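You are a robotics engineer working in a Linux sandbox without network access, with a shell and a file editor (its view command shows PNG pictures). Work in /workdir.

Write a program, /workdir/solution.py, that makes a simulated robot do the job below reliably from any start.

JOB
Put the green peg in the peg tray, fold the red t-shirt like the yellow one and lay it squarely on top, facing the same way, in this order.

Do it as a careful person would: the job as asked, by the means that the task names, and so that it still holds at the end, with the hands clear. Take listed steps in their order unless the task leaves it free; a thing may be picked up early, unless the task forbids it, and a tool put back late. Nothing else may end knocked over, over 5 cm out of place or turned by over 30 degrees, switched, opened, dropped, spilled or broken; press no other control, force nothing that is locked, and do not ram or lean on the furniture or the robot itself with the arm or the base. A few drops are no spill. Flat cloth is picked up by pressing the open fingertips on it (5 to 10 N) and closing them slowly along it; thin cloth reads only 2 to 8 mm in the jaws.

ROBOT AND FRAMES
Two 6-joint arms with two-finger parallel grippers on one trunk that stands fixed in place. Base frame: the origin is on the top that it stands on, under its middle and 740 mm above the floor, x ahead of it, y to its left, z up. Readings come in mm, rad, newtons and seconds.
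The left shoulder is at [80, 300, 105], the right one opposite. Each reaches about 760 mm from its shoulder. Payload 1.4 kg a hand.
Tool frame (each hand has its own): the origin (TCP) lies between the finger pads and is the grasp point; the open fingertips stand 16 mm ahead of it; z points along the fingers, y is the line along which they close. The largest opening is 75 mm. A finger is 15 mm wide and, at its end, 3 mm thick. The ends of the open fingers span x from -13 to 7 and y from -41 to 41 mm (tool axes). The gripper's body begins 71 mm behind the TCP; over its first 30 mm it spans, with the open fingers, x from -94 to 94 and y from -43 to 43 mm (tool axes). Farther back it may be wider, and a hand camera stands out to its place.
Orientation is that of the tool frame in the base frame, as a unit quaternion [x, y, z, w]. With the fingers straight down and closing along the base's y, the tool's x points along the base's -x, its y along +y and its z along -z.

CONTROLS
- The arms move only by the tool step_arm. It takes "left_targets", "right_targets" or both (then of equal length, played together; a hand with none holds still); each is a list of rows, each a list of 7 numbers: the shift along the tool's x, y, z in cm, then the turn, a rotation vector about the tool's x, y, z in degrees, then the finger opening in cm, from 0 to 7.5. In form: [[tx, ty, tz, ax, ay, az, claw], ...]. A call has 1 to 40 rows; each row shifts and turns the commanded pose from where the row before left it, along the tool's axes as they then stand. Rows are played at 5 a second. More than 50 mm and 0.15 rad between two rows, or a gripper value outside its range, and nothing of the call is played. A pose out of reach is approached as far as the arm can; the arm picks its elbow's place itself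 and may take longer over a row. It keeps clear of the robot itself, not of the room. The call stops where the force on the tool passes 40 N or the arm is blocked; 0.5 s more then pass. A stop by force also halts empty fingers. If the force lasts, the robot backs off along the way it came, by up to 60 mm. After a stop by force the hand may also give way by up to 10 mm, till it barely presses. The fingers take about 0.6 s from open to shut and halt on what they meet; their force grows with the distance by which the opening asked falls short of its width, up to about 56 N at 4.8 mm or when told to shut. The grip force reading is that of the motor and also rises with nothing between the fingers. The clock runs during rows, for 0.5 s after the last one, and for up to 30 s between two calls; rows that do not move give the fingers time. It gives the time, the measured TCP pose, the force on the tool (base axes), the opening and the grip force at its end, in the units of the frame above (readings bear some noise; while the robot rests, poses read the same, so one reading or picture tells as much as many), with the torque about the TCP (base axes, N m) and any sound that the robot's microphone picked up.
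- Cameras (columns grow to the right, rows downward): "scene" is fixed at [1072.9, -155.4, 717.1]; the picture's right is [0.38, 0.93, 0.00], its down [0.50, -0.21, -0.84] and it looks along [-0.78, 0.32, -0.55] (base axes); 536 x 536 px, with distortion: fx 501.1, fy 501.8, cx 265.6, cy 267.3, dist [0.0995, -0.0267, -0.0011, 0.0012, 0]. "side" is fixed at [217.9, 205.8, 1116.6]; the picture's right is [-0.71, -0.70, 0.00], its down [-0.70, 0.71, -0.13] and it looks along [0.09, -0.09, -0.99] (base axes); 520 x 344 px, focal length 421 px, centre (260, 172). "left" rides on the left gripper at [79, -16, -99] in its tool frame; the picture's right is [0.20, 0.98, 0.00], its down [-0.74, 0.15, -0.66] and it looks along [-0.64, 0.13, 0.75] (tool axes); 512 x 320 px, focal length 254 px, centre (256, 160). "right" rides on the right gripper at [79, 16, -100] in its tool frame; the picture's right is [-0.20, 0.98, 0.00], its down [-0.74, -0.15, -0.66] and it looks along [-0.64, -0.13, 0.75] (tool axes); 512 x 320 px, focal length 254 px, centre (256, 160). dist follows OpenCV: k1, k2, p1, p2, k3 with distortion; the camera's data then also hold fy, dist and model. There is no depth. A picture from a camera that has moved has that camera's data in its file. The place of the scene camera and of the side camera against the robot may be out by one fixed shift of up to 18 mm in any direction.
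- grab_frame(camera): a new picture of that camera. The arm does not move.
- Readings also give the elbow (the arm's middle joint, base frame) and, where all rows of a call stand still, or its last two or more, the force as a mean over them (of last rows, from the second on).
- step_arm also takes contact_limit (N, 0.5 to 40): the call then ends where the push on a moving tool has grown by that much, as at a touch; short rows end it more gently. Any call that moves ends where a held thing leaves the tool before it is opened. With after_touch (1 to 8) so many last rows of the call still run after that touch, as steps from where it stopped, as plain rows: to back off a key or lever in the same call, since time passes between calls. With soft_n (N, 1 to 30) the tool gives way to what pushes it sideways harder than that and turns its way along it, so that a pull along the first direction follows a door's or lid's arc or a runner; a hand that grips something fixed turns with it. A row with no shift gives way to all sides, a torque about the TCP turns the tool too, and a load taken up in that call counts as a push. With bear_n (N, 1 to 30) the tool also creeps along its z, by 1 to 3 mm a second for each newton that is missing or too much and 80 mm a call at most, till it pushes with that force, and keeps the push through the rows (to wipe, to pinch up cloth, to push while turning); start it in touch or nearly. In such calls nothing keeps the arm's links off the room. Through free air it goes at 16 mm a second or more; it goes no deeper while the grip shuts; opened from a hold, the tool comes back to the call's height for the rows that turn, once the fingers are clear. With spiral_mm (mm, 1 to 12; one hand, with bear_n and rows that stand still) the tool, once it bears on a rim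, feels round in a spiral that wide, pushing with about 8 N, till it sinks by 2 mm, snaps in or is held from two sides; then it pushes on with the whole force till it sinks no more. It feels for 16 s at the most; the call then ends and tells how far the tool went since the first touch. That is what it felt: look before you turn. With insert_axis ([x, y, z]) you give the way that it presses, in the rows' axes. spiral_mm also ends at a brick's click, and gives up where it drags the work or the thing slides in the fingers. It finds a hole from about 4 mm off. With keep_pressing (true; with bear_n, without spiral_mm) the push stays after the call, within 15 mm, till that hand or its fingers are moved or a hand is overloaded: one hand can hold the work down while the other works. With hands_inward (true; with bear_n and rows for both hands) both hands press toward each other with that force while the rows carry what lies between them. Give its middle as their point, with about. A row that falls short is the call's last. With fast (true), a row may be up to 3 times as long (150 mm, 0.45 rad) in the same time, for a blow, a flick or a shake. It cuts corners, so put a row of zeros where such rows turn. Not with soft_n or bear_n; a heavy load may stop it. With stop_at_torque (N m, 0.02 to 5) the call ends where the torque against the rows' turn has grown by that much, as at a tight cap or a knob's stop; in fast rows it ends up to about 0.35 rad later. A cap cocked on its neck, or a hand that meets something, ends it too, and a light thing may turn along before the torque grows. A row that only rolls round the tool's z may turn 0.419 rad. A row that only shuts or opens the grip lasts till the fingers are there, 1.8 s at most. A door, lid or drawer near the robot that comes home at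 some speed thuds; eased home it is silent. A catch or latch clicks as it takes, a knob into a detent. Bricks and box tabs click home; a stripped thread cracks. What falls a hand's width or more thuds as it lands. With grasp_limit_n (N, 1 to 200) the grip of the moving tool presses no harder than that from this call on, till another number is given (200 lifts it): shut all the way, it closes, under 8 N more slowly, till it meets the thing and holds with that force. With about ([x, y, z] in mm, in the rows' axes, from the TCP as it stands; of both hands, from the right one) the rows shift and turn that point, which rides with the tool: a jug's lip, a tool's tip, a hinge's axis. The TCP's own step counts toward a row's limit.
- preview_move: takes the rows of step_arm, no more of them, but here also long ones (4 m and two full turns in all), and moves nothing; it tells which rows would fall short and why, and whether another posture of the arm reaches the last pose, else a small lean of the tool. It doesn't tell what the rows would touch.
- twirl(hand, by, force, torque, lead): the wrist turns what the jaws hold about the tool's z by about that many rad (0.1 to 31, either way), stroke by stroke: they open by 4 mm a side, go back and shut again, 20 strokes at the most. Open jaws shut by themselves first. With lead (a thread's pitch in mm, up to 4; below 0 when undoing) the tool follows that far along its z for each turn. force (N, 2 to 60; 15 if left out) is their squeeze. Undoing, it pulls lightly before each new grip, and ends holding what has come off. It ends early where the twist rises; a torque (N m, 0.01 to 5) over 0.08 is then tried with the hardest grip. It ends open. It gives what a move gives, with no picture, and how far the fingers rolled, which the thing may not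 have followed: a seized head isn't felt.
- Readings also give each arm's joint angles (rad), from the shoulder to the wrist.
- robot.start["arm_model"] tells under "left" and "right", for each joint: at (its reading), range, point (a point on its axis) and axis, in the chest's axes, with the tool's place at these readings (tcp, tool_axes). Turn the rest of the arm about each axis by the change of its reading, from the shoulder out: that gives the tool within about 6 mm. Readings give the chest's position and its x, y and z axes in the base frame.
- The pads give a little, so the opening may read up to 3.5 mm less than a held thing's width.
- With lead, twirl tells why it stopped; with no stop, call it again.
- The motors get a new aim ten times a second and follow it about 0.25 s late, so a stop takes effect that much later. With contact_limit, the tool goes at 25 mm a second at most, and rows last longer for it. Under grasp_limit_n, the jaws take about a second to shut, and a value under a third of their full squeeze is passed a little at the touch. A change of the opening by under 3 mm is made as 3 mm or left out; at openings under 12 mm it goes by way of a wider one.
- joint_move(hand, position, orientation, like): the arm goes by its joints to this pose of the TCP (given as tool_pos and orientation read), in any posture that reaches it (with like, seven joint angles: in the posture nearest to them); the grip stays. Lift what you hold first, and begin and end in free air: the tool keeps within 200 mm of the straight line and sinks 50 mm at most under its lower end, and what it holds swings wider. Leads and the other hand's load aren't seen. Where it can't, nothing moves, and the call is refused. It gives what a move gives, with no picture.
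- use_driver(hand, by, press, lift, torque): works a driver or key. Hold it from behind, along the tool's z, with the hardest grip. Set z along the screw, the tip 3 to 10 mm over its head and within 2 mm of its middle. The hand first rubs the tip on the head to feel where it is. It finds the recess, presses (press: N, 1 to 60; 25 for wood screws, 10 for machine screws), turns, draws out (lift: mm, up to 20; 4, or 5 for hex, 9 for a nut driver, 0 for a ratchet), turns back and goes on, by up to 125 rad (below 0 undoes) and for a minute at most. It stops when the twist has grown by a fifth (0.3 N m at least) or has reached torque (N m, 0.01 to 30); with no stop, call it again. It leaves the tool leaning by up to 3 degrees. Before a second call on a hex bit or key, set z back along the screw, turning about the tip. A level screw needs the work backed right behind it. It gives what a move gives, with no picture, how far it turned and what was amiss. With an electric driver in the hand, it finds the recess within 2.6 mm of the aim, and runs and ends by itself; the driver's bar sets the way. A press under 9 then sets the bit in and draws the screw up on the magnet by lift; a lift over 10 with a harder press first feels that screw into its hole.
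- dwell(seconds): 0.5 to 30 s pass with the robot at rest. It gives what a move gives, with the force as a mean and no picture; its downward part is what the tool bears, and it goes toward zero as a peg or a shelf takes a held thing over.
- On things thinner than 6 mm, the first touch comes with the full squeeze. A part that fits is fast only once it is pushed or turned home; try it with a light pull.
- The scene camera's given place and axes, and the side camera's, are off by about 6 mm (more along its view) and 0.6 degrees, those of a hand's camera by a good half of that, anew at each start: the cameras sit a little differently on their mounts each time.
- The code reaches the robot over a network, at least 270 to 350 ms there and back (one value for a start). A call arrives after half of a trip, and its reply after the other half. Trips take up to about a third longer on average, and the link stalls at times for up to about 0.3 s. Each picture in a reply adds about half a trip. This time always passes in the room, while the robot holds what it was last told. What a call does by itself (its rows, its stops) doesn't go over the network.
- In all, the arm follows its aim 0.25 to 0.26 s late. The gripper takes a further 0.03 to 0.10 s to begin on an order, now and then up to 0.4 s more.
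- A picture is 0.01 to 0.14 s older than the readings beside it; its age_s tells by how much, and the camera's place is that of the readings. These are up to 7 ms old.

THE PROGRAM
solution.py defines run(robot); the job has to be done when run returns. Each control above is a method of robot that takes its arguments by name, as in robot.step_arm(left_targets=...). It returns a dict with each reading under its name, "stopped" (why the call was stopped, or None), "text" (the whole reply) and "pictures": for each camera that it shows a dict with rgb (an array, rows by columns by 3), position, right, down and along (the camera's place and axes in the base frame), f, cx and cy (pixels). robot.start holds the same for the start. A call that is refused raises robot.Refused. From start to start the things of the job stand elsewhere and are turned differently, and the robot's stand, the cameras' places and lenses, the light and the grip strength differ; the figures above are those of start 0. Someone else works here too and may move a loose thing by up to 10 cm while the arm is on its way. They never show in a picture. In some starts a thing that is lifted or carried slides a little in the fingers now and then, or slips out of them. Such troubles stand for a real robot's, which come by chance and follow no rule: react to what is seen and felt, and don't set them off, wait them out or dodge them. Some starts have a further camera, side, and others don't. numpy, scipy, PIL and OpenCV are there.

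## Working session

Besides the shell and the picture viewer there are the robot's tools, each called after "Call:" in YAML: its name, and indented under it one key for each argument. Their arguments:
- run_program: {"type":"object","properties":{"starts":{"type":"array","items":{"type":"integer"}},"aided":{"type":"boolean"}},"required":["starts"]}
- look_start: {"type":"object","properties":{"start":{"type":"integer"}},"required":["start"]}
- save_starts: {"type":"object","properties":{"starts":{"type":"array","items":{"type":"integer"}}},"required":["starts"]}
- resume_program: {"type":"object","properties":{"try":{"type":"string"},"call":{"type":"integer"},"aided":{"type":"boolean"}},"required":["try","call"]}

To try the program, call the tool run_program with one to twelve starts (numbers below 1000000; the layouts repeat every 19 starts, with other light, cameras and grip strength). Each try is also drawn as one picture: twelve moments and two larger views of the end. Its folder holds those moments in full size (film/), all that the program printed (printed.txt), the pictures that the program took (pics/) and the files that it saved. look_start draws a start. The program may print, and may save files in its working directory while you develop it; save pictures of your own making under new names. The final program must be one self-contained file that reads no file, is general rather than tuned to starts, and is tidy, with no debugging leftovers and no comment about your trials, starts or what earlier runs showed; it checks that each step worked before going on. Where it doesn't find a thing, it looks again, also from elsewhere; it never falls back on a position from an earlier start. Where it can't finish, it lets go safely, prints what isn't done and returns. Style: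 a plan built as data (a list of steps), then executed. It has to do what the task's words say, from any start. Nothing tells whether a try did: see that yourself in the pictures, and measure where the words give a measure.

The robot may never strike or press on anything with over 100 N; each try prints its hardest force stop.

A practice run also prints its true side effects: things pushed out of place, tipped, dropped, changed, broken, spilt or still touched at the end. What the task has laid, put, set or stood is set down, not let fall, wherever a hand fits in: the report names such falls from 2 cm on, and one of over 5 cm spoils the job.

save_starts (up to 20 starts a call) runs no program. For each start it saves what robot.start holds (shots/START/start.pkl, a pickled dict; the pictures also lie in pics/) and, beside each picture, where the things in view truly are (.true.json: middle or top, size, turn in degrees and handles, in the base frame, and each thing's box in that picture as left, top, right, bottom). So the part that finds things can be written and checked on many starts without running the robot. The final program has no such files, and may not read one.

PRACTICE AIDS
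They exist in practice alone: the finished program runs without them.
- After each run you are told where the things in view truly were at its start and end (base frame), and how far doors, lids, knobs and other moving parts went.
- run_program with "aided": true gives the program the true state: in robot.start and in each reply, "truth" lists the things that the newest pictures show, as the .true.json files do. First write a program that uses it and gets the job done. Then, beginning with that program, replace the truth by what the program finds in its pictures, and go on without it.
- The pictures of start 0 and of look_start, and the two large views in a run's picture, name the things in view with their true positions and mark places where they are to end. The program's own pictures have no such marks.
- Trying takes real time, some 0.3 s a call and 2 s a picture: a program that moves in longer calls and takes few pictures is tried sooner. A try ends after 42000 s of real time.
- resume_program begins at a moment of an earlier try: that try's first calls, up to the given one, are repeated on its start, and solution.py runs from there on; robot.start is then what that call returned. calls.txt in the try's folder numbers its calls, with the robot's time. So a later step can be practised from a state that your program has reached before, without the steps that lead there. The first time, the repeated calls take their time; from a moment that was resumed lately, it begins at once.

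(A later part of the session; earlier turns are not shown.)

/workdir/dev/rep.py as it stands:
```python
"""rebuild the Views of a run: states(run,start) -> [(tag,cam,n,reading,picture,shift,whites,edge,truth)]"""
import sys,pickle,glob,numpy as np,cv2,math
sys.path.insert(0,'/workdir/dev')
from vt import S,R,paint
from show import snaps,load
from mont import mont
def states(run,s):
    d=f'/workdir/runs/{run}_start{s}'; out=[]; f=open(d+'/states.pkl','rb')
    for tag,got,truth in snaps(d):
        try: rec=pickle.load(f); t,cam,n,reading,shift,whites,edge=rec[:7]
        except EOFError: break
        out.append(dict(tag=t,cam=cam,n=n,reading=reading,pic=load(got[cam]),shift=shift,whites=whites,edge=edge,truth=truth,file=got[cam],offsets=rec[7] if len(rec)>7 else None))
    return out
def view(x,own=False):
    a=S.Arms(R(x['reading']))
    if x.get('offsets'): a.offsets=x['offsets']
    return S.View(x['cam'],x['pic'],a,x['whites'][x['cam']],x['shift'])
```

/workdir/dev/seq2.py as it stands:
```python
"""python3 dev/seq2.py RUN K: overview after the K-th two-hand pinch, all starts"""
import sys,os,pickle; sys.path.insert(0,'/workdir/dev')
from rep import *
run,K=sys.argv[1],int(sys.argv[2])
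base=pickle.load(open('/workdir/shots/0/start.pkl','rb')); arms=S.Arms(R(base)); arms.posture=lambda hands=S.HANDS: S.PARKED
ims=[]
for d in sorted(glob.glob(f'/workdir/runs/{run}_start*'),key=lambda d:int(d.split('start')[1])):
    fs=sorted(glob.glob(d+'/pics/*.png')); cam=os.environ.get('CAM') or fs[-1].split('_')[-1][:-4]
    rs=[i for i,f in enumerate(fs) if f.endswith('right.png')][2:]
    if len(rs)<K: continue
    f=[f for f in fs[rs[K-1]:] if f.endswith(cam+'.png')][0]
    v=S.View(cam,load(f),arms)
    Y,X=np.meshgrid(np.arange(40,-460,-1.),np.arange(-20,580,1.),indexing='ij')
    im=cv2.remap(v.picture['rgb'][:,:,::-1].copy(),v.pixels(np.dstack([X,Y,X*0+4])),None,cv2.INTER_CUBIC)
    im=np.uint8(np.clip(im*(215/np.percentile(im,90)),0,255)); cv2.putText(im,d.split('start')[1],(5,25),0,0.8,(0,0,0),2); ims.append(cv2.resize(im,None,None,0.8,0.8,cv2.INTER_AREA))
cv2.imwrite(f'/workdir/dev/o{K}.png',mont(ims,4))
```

Call:
run_program:
  starts: [588,436,569,512,18,37,1918,1937]
  aided: true

```text
start 588: the program ran to its end; ended at 78 s after 34 calls; force stops 0; side effects: none; picture: runs/058_start588/film.png
truly, at the start (base frame, mm): green peg middle [191.0, 6.0, 8.0], turned -164.0 degrees; peg tray top [427.0, 518.0, 5.0], turned 10.0 degrees; red t-shirt middle [399.0, 123.0, 26.0], its own corners (two of the hem, then the upper outer ends) [[398.0, 142.0, 1.0], [359.0, 88.0, 1.0], [335.0, 54.0, 5.0], [439.0, 211.0, 1.0]], the middle of its top edge [294.0, 77.0, 1.0], 24% lying open; folded yellow t-shirt middle [565.0, 259.0, 31.0], turned 47.0 degrees; folded blue t-shirt middle [564.0, 255.0, 10.0], turned 45.0 degrees; peg tray middle [427.0, 518.0, 15.0], turned 10.0 degrees; blue peg middle [428.0, 541.0, 13.0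], turned 13.0 degrees
truly, at the end (base frame, mm): green peg middle [420.0, 509.0, 13.0], turned -171.0 degrees; peg tray top [427.0, 518.0, 5.0], turned 10.0 degrees; red t-shirt middle [291.0, 32.0, 10.0], its own corners (two of the hem, then the upper outer ends) [[447.0, 89.0, 8.0], [519.0, -40.0, 4.0], [284.0, -165.0, 11.0], [266.0, 177.0, 4.0]], the middle of its top edge [123.0, -2.0, 2.0], 60% lying open; blue peg middle [428.0, 541.0, 13.0], turned 13.0 degrees; peg tray middle [427.0, 518.0, 15.0], turned 10.0 degrees
Done.

start 436: the program ran to its end; ended at 104 s after 47 calls; force stops 0; side effects: none; picture: runs/058_start436/film.png
truly, at the start (base frame, mm): green peg middle [191.0, 6.0, 8.0], turned -164.0 degrees; peg tray top [427.0, 518.0, 5.0], turned 10.0 degrees; red t-shirt middle [399.0, 123.0, 26.0], its own corners (two of the hem, then the upper outer ends) [[398.0, 142.0, 1.0], [359.0, 88.0, 1.0], [335.0, 54.0, 5.0], [439.0, 211.0, 1.0]], the middle of its top edge [294.0, 77.0, 1.0], 24% lying open; folded yellow t-shirt middle [565.0, 259.0, 31.0], turned 47.0 degrees; folded blue t-shirt middle [564.0, 255.0, 10.0], turned 45.0 degrees; peg tray middle [427.0, 518.0, 15.0], turned 10.0 degrees; blue peg middle [428.0, 541.0, 13.0], turned 13.0 degrees
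truly, at the end (base frame, mm): green peg middle [428.0, 492.0, 13.0], turned -167.0 degrees; peg tray top [427.0, 513.0, 5.0], turned 11.0 degrees; red t-shirt middle [289.0, 2.0, 5.0], its own corners (two of the hem, then the upper outer ends) [[506.0, 112.0, 3.0], [426.0, -149.0, -82.0], [274.0, -144.0, 25.0], [255.0, 196.0, 1.0]], the middle of its top edge [117.0, -1.0, 5.0], 69% lying open; blue peg middle [427.0, 537.0, 13.0], turned 15.0 degrees; peg tray middle [427.0, 513.0, 15.0], turned 11.0 degrees
Done.

start 569: the program ran to its end; ended at 89 s after 39 calls; force stops 0; side effects: none; picture: runs/058_start569/film.png
truly, at the start (base frame, mm): green peg middle [191.0, 6.0, 8.0], turned -164.0 degrees; peg tray top [427.0, 518.0, 5.0], turned 10.0 degrees; red t-shirt middle [399.0, 123.0, 26.0], its own corners (two of the hem, then the upper outer ends) [[398.0, 142.0, 1.0], [359.0, 88.0, 1.0], [335.0, 54.0, 5.0], [439.0, 211.0, 1.0]], the middle of its top edge [294.0, 77.0, 1.0], 24% lying open; folded yellow t-shirt middle [565.0, 259.0, 31.0], turned 47.0 degrees; folded blue t-shirt middle [564.0, 255.0, 10.0], turned 45.0 degrees; peg tray middle [427.0, 518.0, 15.0], turned 10.0 degrees; blue peg middle [428.0, 541.0, 13.0], turned 13.0 degrees
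truly, at the end (base frame, mm): green peg middle [420.0, 504.0, 13.0], turned -173.0 degrees; peg tray top [427.0, 518.0, 5.0], turned 10.0 degrees; red t-shirt middle [311.0, 7.0, 6.0], its own corners (two of the hem, then the upper outer ends) [[503.0, 107.0, 6.0], [489.0, -72.0, -65.0], [284.0, -181.0, 8.0], [256.0, 182.0, 1.0]], the middle of its top edge [125.0, -15.0, 3.0], 68% lying open; blue peg middle [428.0, 541.0, 13.0], turned 13.0 degrees; peg tray middle [427.0, 518.0, 15.0], turned 10.0 degrees
Done.

start 512: the program ran to its end; ended at 78 s after 34 calls; force stops 0; side effects: none; picture: runs/058_start512/film.png
truly, at the start (base frame, mm): green peg middle [191.0, 6.0, 8.0], turned -164.0 degrees; peg tray top [427.0, 518.0, 5.0], turned 10.0 degrees; red t-shirt middle [399.0, 123.0, 26.0], its own corners (two of the hem, then the upper outer ends) [[398.0, 142.0, 1.0], [359.0, 88.0, 1.0], [335.0, 54.0, 5.0], [439.0, 211.0, 1.0]], the middle of its top edge [294.0, 77.0, 1.0], 24% lying open; folded yellow t-shirt middle [565.0, 259.0, 31.0], turned 47.0 degrees; folded blue t-shirt middle [564.0, 255.0, 10.0], turned 45.0 degrees; peg tray middle [427.0, 518.0, 15.0], turned 10.0 degrees; blue peg middle [428.0, 541.0, 13.0], turned 13.0 degrees
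truly, at the end (base frame, mm): green peg middle [426.0, 508.0, 13.0], turned -170.0 degrees; peg tray top [427.0, 518.0, 5.0], turned 10.0 degrees; red t-shirt middle [304.0, 15.0, 5.0], its own corners (two of the hem, then the upper outer ends) [[510.0, 137.0, 2.0], [451.0, -122.0, -80.0], [293.0, -135.0, 26.0], [261.0, 191.0, 1.0]], the middle of its top edge [122.0, 16.0, 5.0], 69% lying open; blue peg middle [428.0, 541.0, 13.0], turned 13.0 degrees; peg tray middle [427.0, 518.0, 15.0], turned 10.0 degrees
Done.

start 18: the program ran to its end; ended at 74 s after 32 calls; force stops 0; side effects: none; picture: runs/058_start18/film.png
truly, at the start (base frame, mm): green peg middle [191.0, 6.0, 8.0], turned -164.0 degrees; peg tray top [427.0, 518.0, 5.0], turned 10.0 degrees; red t-shirt middle [399.0, 123.0, 26.0], its own corners (two of the hem, then the upper outer ends) [[398.0, 142.0, 1.0], [359.0, 88.0, 1.0], [335.0, 54.0, 5.0], [439.0, 211.0, 1.0]], the middle of its top edge [294.0, 77.0, 1.0], 24% lying open; folded yellow t-shirt middle [565.0, 259.0, 31.0], turned 47.0 degrees; folded blue t-shirt middle [564.0, 255.0, 10.0], turned 45.0 degrees; peg tray middle [427.0, 518.0, 15.0], turned 10.0 degrees; blue peg middle [428.0, 541.0, 13.0], turned 13.0 degrees
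truly, at the end (base frame, mm): green peg middle [423.0, 509.0, 13.0], turned -173.0 degrees; peg tray top [427.0, 518.0, 5.0], turned 10.0 degrees; red t-shirt middle [283.0, 29.0, 9.0], its own corners (two of the hem, then the upper outer ends) [[451.0, 71.0, 9.0], [509.0, -50.0, -9.0], [268.0, -163.0, 1.0], [267.0, 190.0, 1.0]], the middle of its top edge [119.0, -8.0, 2.0], 61% lying open; blue peg middle [428.0, 541.0, 13.0], turned 13.0 degrees; peg tray middle [427.0, 518.0, 15.0], turned 10.0 degrees
Done.

start 37: the program ran to its end; ended at 76 s after 33 calls; force stops 0; side effects: none; picture: runs/058_start37/film.png
truly, at the start (base frame, mm): green peg middle [191.0, 6.0, 8.0], turned -164.0 degrees; peg tray top [427.0, 518.0, 5.0], turned 10.0 degrees; red t-shirt middle [399.0, 123.0, 26.0], its own corners (two of the hem, then the upper outer ends) [[398.0, 142.0, 1.0], [359.0, 88.0, 1.0], [335.0, 54.0, 5.0], [439.0, 211.0, 1.0]], the middle of its top edge [294.0, 77.0, 1.0], 24% lying open; folded yellow t-shirt middle [565.0, 259.0, 31.0], turned 47.0 degrees; folded blue t-shirt middle [564.0, 255.0, 10.0], turned 45.0 degrees; peg tray middle [427.0, 518.0, 15.0], turned 10.0 degrees; blue peg middle [428.0, 541.0, 13.0], turned 13.0 degrees
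truly, at the end (base frame, mm): green peg middle [427.0, 504.0, 13.0], turned -169.0 degrees; peg tray top [427.0, 518.0, 5.0], turned 10.0 degrees; red t-shirt middle [295.0, 5.0, 5.0], its own corners (two of the hem, then the upper outer ends) [[513.0, 113.0, 4.0], [424.0, -145.0, -80.0], [282.0, -138.0, 22.0], [263.0, 191.0, 3.0]], the middle of its top edge [127.0, 2.0, 2.0], 68% lying open; blue peg middle [428.0, 541.0, 13.0], turned 13.0 degrees; peg tray middle [427.0, 518.0, 15.0], turned 10.0 degrees
Done.

start 1918: the program ran to its end; ended at 78 s after 34 calls; force stops 0; side effects: none; picture: runs/058_start1918/film.png
truly, at the start (base frame, mm): green peg middle [191.0, 6.0, 8.0], turned -164.0 degrees; peg tray top [427.0, 518.0, 5.0], turned 10.0 degrees; red t-shirt middle [399.0, 123.0, 26.0], its own corners (two of the hem, then the upper outer ends) [[398.0, 142.0, 1.0], [359.0, 88.0, 1.0], [335.0, 54.0, 5.0], [439.0, 211.0, 1.0]], the middle of its top edge [294.0, 77.0, 1.0], 24% lying open; folded yellow t-shirt middle [565.0, 259.0, 31.0], turned 47.0 degrees; folded blue t-shirt middle [564.0, 255.0, 10.0], turned 45.0 degrees; peg tray middle [427.0, 518.0, 15.0], turned 10.0 degrees; blue peg middle [428.0, 541.0, 13.0], turned 13.0 degrees
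truly, at the end (base frame, mm): green peg middle [426.0, 505.0, 13.0], turned -171.0 degrees; peg tray top [427.0, 518.0, 5.0], turned 10.0 degrees; red t-shirt middle [282.0, 36.0, 9.0], its own corners (two of the hem, then the upper outer ends) [[461.0, 113.0, 12.0], [504.0, -60.0, 1.0], [255.0, -152.0, 1.0], [265.0, 199.0, 1.0]], the middle of its top edge [110.0, 16.0, 2.0], 64% lying open; blue peg middle [428.0, 541.0, 13.0], turned 13.0 degrees; peg tray middle [427.0, 518.0, 15.0], turned 10.0 degrees
Done.

start 1937: the program ran to its end; ended at 79 s after 34 calls; force stops 0; side effects: none; picture: runs/058_start1937/film.png
truly, at the start (base frame, mm): green peg middle [191.0, 6.0, 8.0], turned -164.0 degrees; peg tray top [427.0, 518.0, 5.0], turned 10.0 degrees; red t-shirt middle [399.0, 123.0, 26.0], its own corners (two of the hem, then the upper outer ends) [[398.0, 142.0, 1.0], [359.0, 88.0, 1.0], [335.0, 54.0, 5.0], [439.0, 211.0, 1.0]], the middle of its top edge [294.0, 77.0, 1.0], 24% lying open; folded yellow t-shirt middle [565.0, 259.0, 31.0], turned 47.0 degrees; folded blue t-shirt middle [564.0, 255.0, 10.0], turned 45.0 degrees; peg tray middle [427.0, 518.0, 15.0], turned 10.0 degrees; blue peg middle [428.0, 541.0, 13.0], turned 13.0 degrees
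truly, at the end (base frame, mm): green peg middle [423.0, 510.0, 13.0], turned -170.0 degrees; peg tray top [427.0, 518.0, 5.0], turned 10.0 degrees; red t-shirt middle [286.0, 26.0, 8.0], its own corners (two of the hem, then the upper outer ends) [[462.0, 137.0, 11.0], [476.0, -81.0, -22.0], [285.0, -133.0, 23.0], [260.0, 202.0, 1.0]], the middle of its top edge [119.0, 2.0, 1.0], 66% lying open; blue peg middle [428.0, 541.0, 13.0], turned 13.0 degrees; peg tray middle [427.0, 518.0, 15.0], turned 10.0 degrees
Done.
```

```bash
cd /workdir; for s in 588 18 1918 1937 436 512 569 37; do echo $s; grep "TRIAL\|pinch" runs/058_start$s/log.txt | cut -c1-260; done; python3 dev/seq2.py 058 1
```

```text
588
   pinch {'right': (array([ 243.3, -173.3,    1. ]), -176), 'left': (array([ 466.9, -157.4,    1. ]), -86)} misses {'left': array([-7.8, -5.9,  0. ]), 'right': array([ 2. , -5.9,  0. ])}
   pinched [4.6, 7.6] deeper [0, 0]
TRIAL [([315, -50, 9], 6.9), ([80, -104, 11], 4.3)] hem [[379, -253, 8], [339, -395, 4]] sleeves [[85, -317, 13], [314, -62, 8]] neck [76, -95, 1]
TRIAL end hem [[379, -253, 8], [339, -395, 4]] sleeves [[84, -317, 11], [313, -63, 4]] open 0.6 area 88524
18
   pinch {'right': (array([ 245. , -175.8,    1. ]), -174), 'left': (array([ 470.1, -151.5,    1. ]), -84)} misses {'left': array([-13.6,  -5.9,   0. ]), 'right': array([ 2. , -5.8,  0. ])}
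   pinched [4.3, 6.7] deeper [0, 0]
TRIAL [([315, -50, 8], 6.2), ([86, -105, 14], 3.6)] hem [[369, -269, 9], [324, -395, -9]] sleeves [[74, -306, 1], [324, -57, 5]] neck [86, -94, 3]
TRIAL end hem [[369, -269, 9], [325, -395, -9]] sleeves [[74, -305, 1], [323, -54, 1]] open 0.61 area 89650
1918
   pinch {'right': (array([ 241.1, -179.4,    1. ]), -176), 'left': (array([ 462.5, -162.5,    1. ]), -86)} misses {'left': array([1.9, 2. , 0. ]), 'right': array([ 0. , -1.9,  0. ])}
   pinched [8.5, 6.5] deeper [0, 0]
TRIAL [([323, -43, 9], 4.8), ([82, -102, 13], 3.7)] hem [[404, -247, 12], [314, -399, 0]] sleeves [[74, -290, 3], [326, -52, 6]] neck [83, -81, 16]
TRIAL end hem [[406, -246, 12], [314, -399, 1]] sleeves [[73, -288, 1], [328, -47, 1]] open 0.64 area 92868
1937
   pinch {'right': (array([ 249.4, -173.9,    1. ]), -175), 'left': (array([ 468.2, -156.4,    1. ]), -85)} misses {'left': array([-17.5,  -1.9,   0. ]), 'right': array([ 0. , -5.8,  0. ])}
   pinched [5.2, 6.6] deeper [0, 0]
TRIAL [([308, -49, 10], 6.1), ([91, -106, 13], 3.9)] hem [[424, -230, 11], [279, -395, -21]] sleeves [[108, -295, 23], [323, -53, 5]] neck [86, -93, 5]
TRIAL end hem [[424, -230, 11], [279, -394, -22]] sleeves [[107, -296, 23], [327, -41, 1]] open 0.66 area 95948
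436
   pinch {'right': (array([ 245.2, -179. ,    1. ]), -174), 'left': (array([ 462.3, -154.3,    1. ]), -84)} misses {'left': array([-7.8,  4.1,  0. ]), 'right': array([6. , 1.9, 0. ])}
   pinched [6.9, 5.8] deeper [0, 0]
TRIAL [([313, -47, 8], 4.6), ([90, -101, 12], 3.9)] hem [[437, -279, 3], [197, -410, -80]] sleeves [[93, -298, 24], [318, -54, 7]] neck [87, -91, 7]
TRIAL end hem [[437, -279, 3], [196, -407, -82]] sleeves [[92, -296, 25], [319, -42, 1]] open 0.69 area 99212
512
   pinch {'right': (array([ 239.2, -172.9,    1. ]), -174), 'left': (array([ 461.2, -149. ,    1. ]), -84)} misses {'left': array([-1.9, -4. ,  0. ]), 'right': array([ 8. , -7.8,  0. ])}
   pinched [4.2, 5.5] deeper [0, 0]
TRIAL [([322, -45, 6], 5.2), ([88, -101, 10], 3.6)] hem [[457, -264, 2], [233, -405, -80]] sleeves [[111, -299, 26], [319, -54, 3]] neck [89, -79, 10]
TRIAL end hem [[457, -264, 2], [233, -405, -80]] sleeves [[112, -303, 26], [320, -49, 1]] open 0.69 area 96424
569
   pinch {'right': (array([ 251.4, -161.4,    1. ]), -173), 'left': (array([ 476.4, -132.9,    1. ]), -83)} misses {'left': array([-21.3, -19.8,   0. ]), 'right': array([ -6. , -15.6,   0. ])}
   pinched [6.8, 6.1] deeper [0, 0]
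TRIAL [([312, -49, 11], 5.8), ([82, -99, 9], 2.7)] hem [[431, -280, 6], [295, -397, -65]] sleeves [[73, -329, 9], [313, -58, 7]] neck [76, -100, 1]
TRIAL end hem [[431, -280, 6], [295, -397, -65]] sleeves [[73, -329, 8], [310, -52, 1]] open 0.68 area 98579
37
   pinch {'right': (array([ 247. , -176.4,    1. ]), -173), 'left': (array([ 466.6, -149.2,    1. ]), -83)} misses {'left': array([-13.6,  -1.9,   0. ]), 'right': array([ 2. , -3.9,  0. ])}
   pinched [4.6, 5.2] deeper [0, 0]
TRIAL [([313, -53, 11], 4.6), ([87, -104, 11], 3.8)] hem [[443, -283, 4], [198, -410, -78]] sleeves [[101, -296, 22], [321, -61, 11]] neck [86, -95, 1]
TRIAL end hem [[443, -283, 4], [197, -402, -80]] sleeves [[102, -297, 22], [321, -51, 3]] open 0.68 area 98627
```

```bash
cd /workdir; ls; ls dev | head -100; wc -l src/*.py dev/solution_057.py; diff -r src dev/src_057 && echo same
```

```text
__pycache__
dev
log.txt
pics
runs
shots
solution.py
src
start0
a.png
along.py
balls.pkl
base.py
blue.py
bstats.py
cfg.py
chk1.py
col.pkl
col.py
colv.py
cues.py
e1.py
e2.py
e3.py
e32.py
e33.py
e34.py
e35.py
e36.py
e37.py
e38.py
e39.py
e4.py
ed.py
endv.py
facing.py
fake.py
fake2.py
fake3.py
fin.py
fin2.py
fit2.py
fit3.py
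fit4.py
fitcol.py
fitj.py
hang.py
kin.py
last.py
laypath.py
laypinch.py
lib.pkl
linetab.py
m_scene_0.png
m_scene_1.png
m_scene_2.png
m_side_0.png
m_side_1.png
m_side_2.png
misstab.py
mk.sh
mont.py
mot0.py
o.png
o0.png
o1.png
o2.png
o5.png
opt0.py
ortho.py
pinchstats.py
pre.py
r10.py
r11.py
r12.py
r13.py
r14.py
r15.py
r16.py
r17.py
r19.py
r20.py
r21.py
r23.py
r25.py
r27.py
r28.py
r29.py
r31.py
r33.py
r35.py
r36.py
r37.py
r38.py
r39.py
r39a.py
r39b.py
r44.py
r46.py
r47.py
r48.py
r49.py
r50.py
r51.py
r52.py
rep.py
resume.py
s1.py
   215 src/1_kin.py
   196 src/2_arms.py
   248 src/3_see.py
   253 src/4_work.py
   458 src/5_job.py
    90 src/dbg.py
     4 src/run.py
  1374 dev/solution_057.py
  2838 total
same
```

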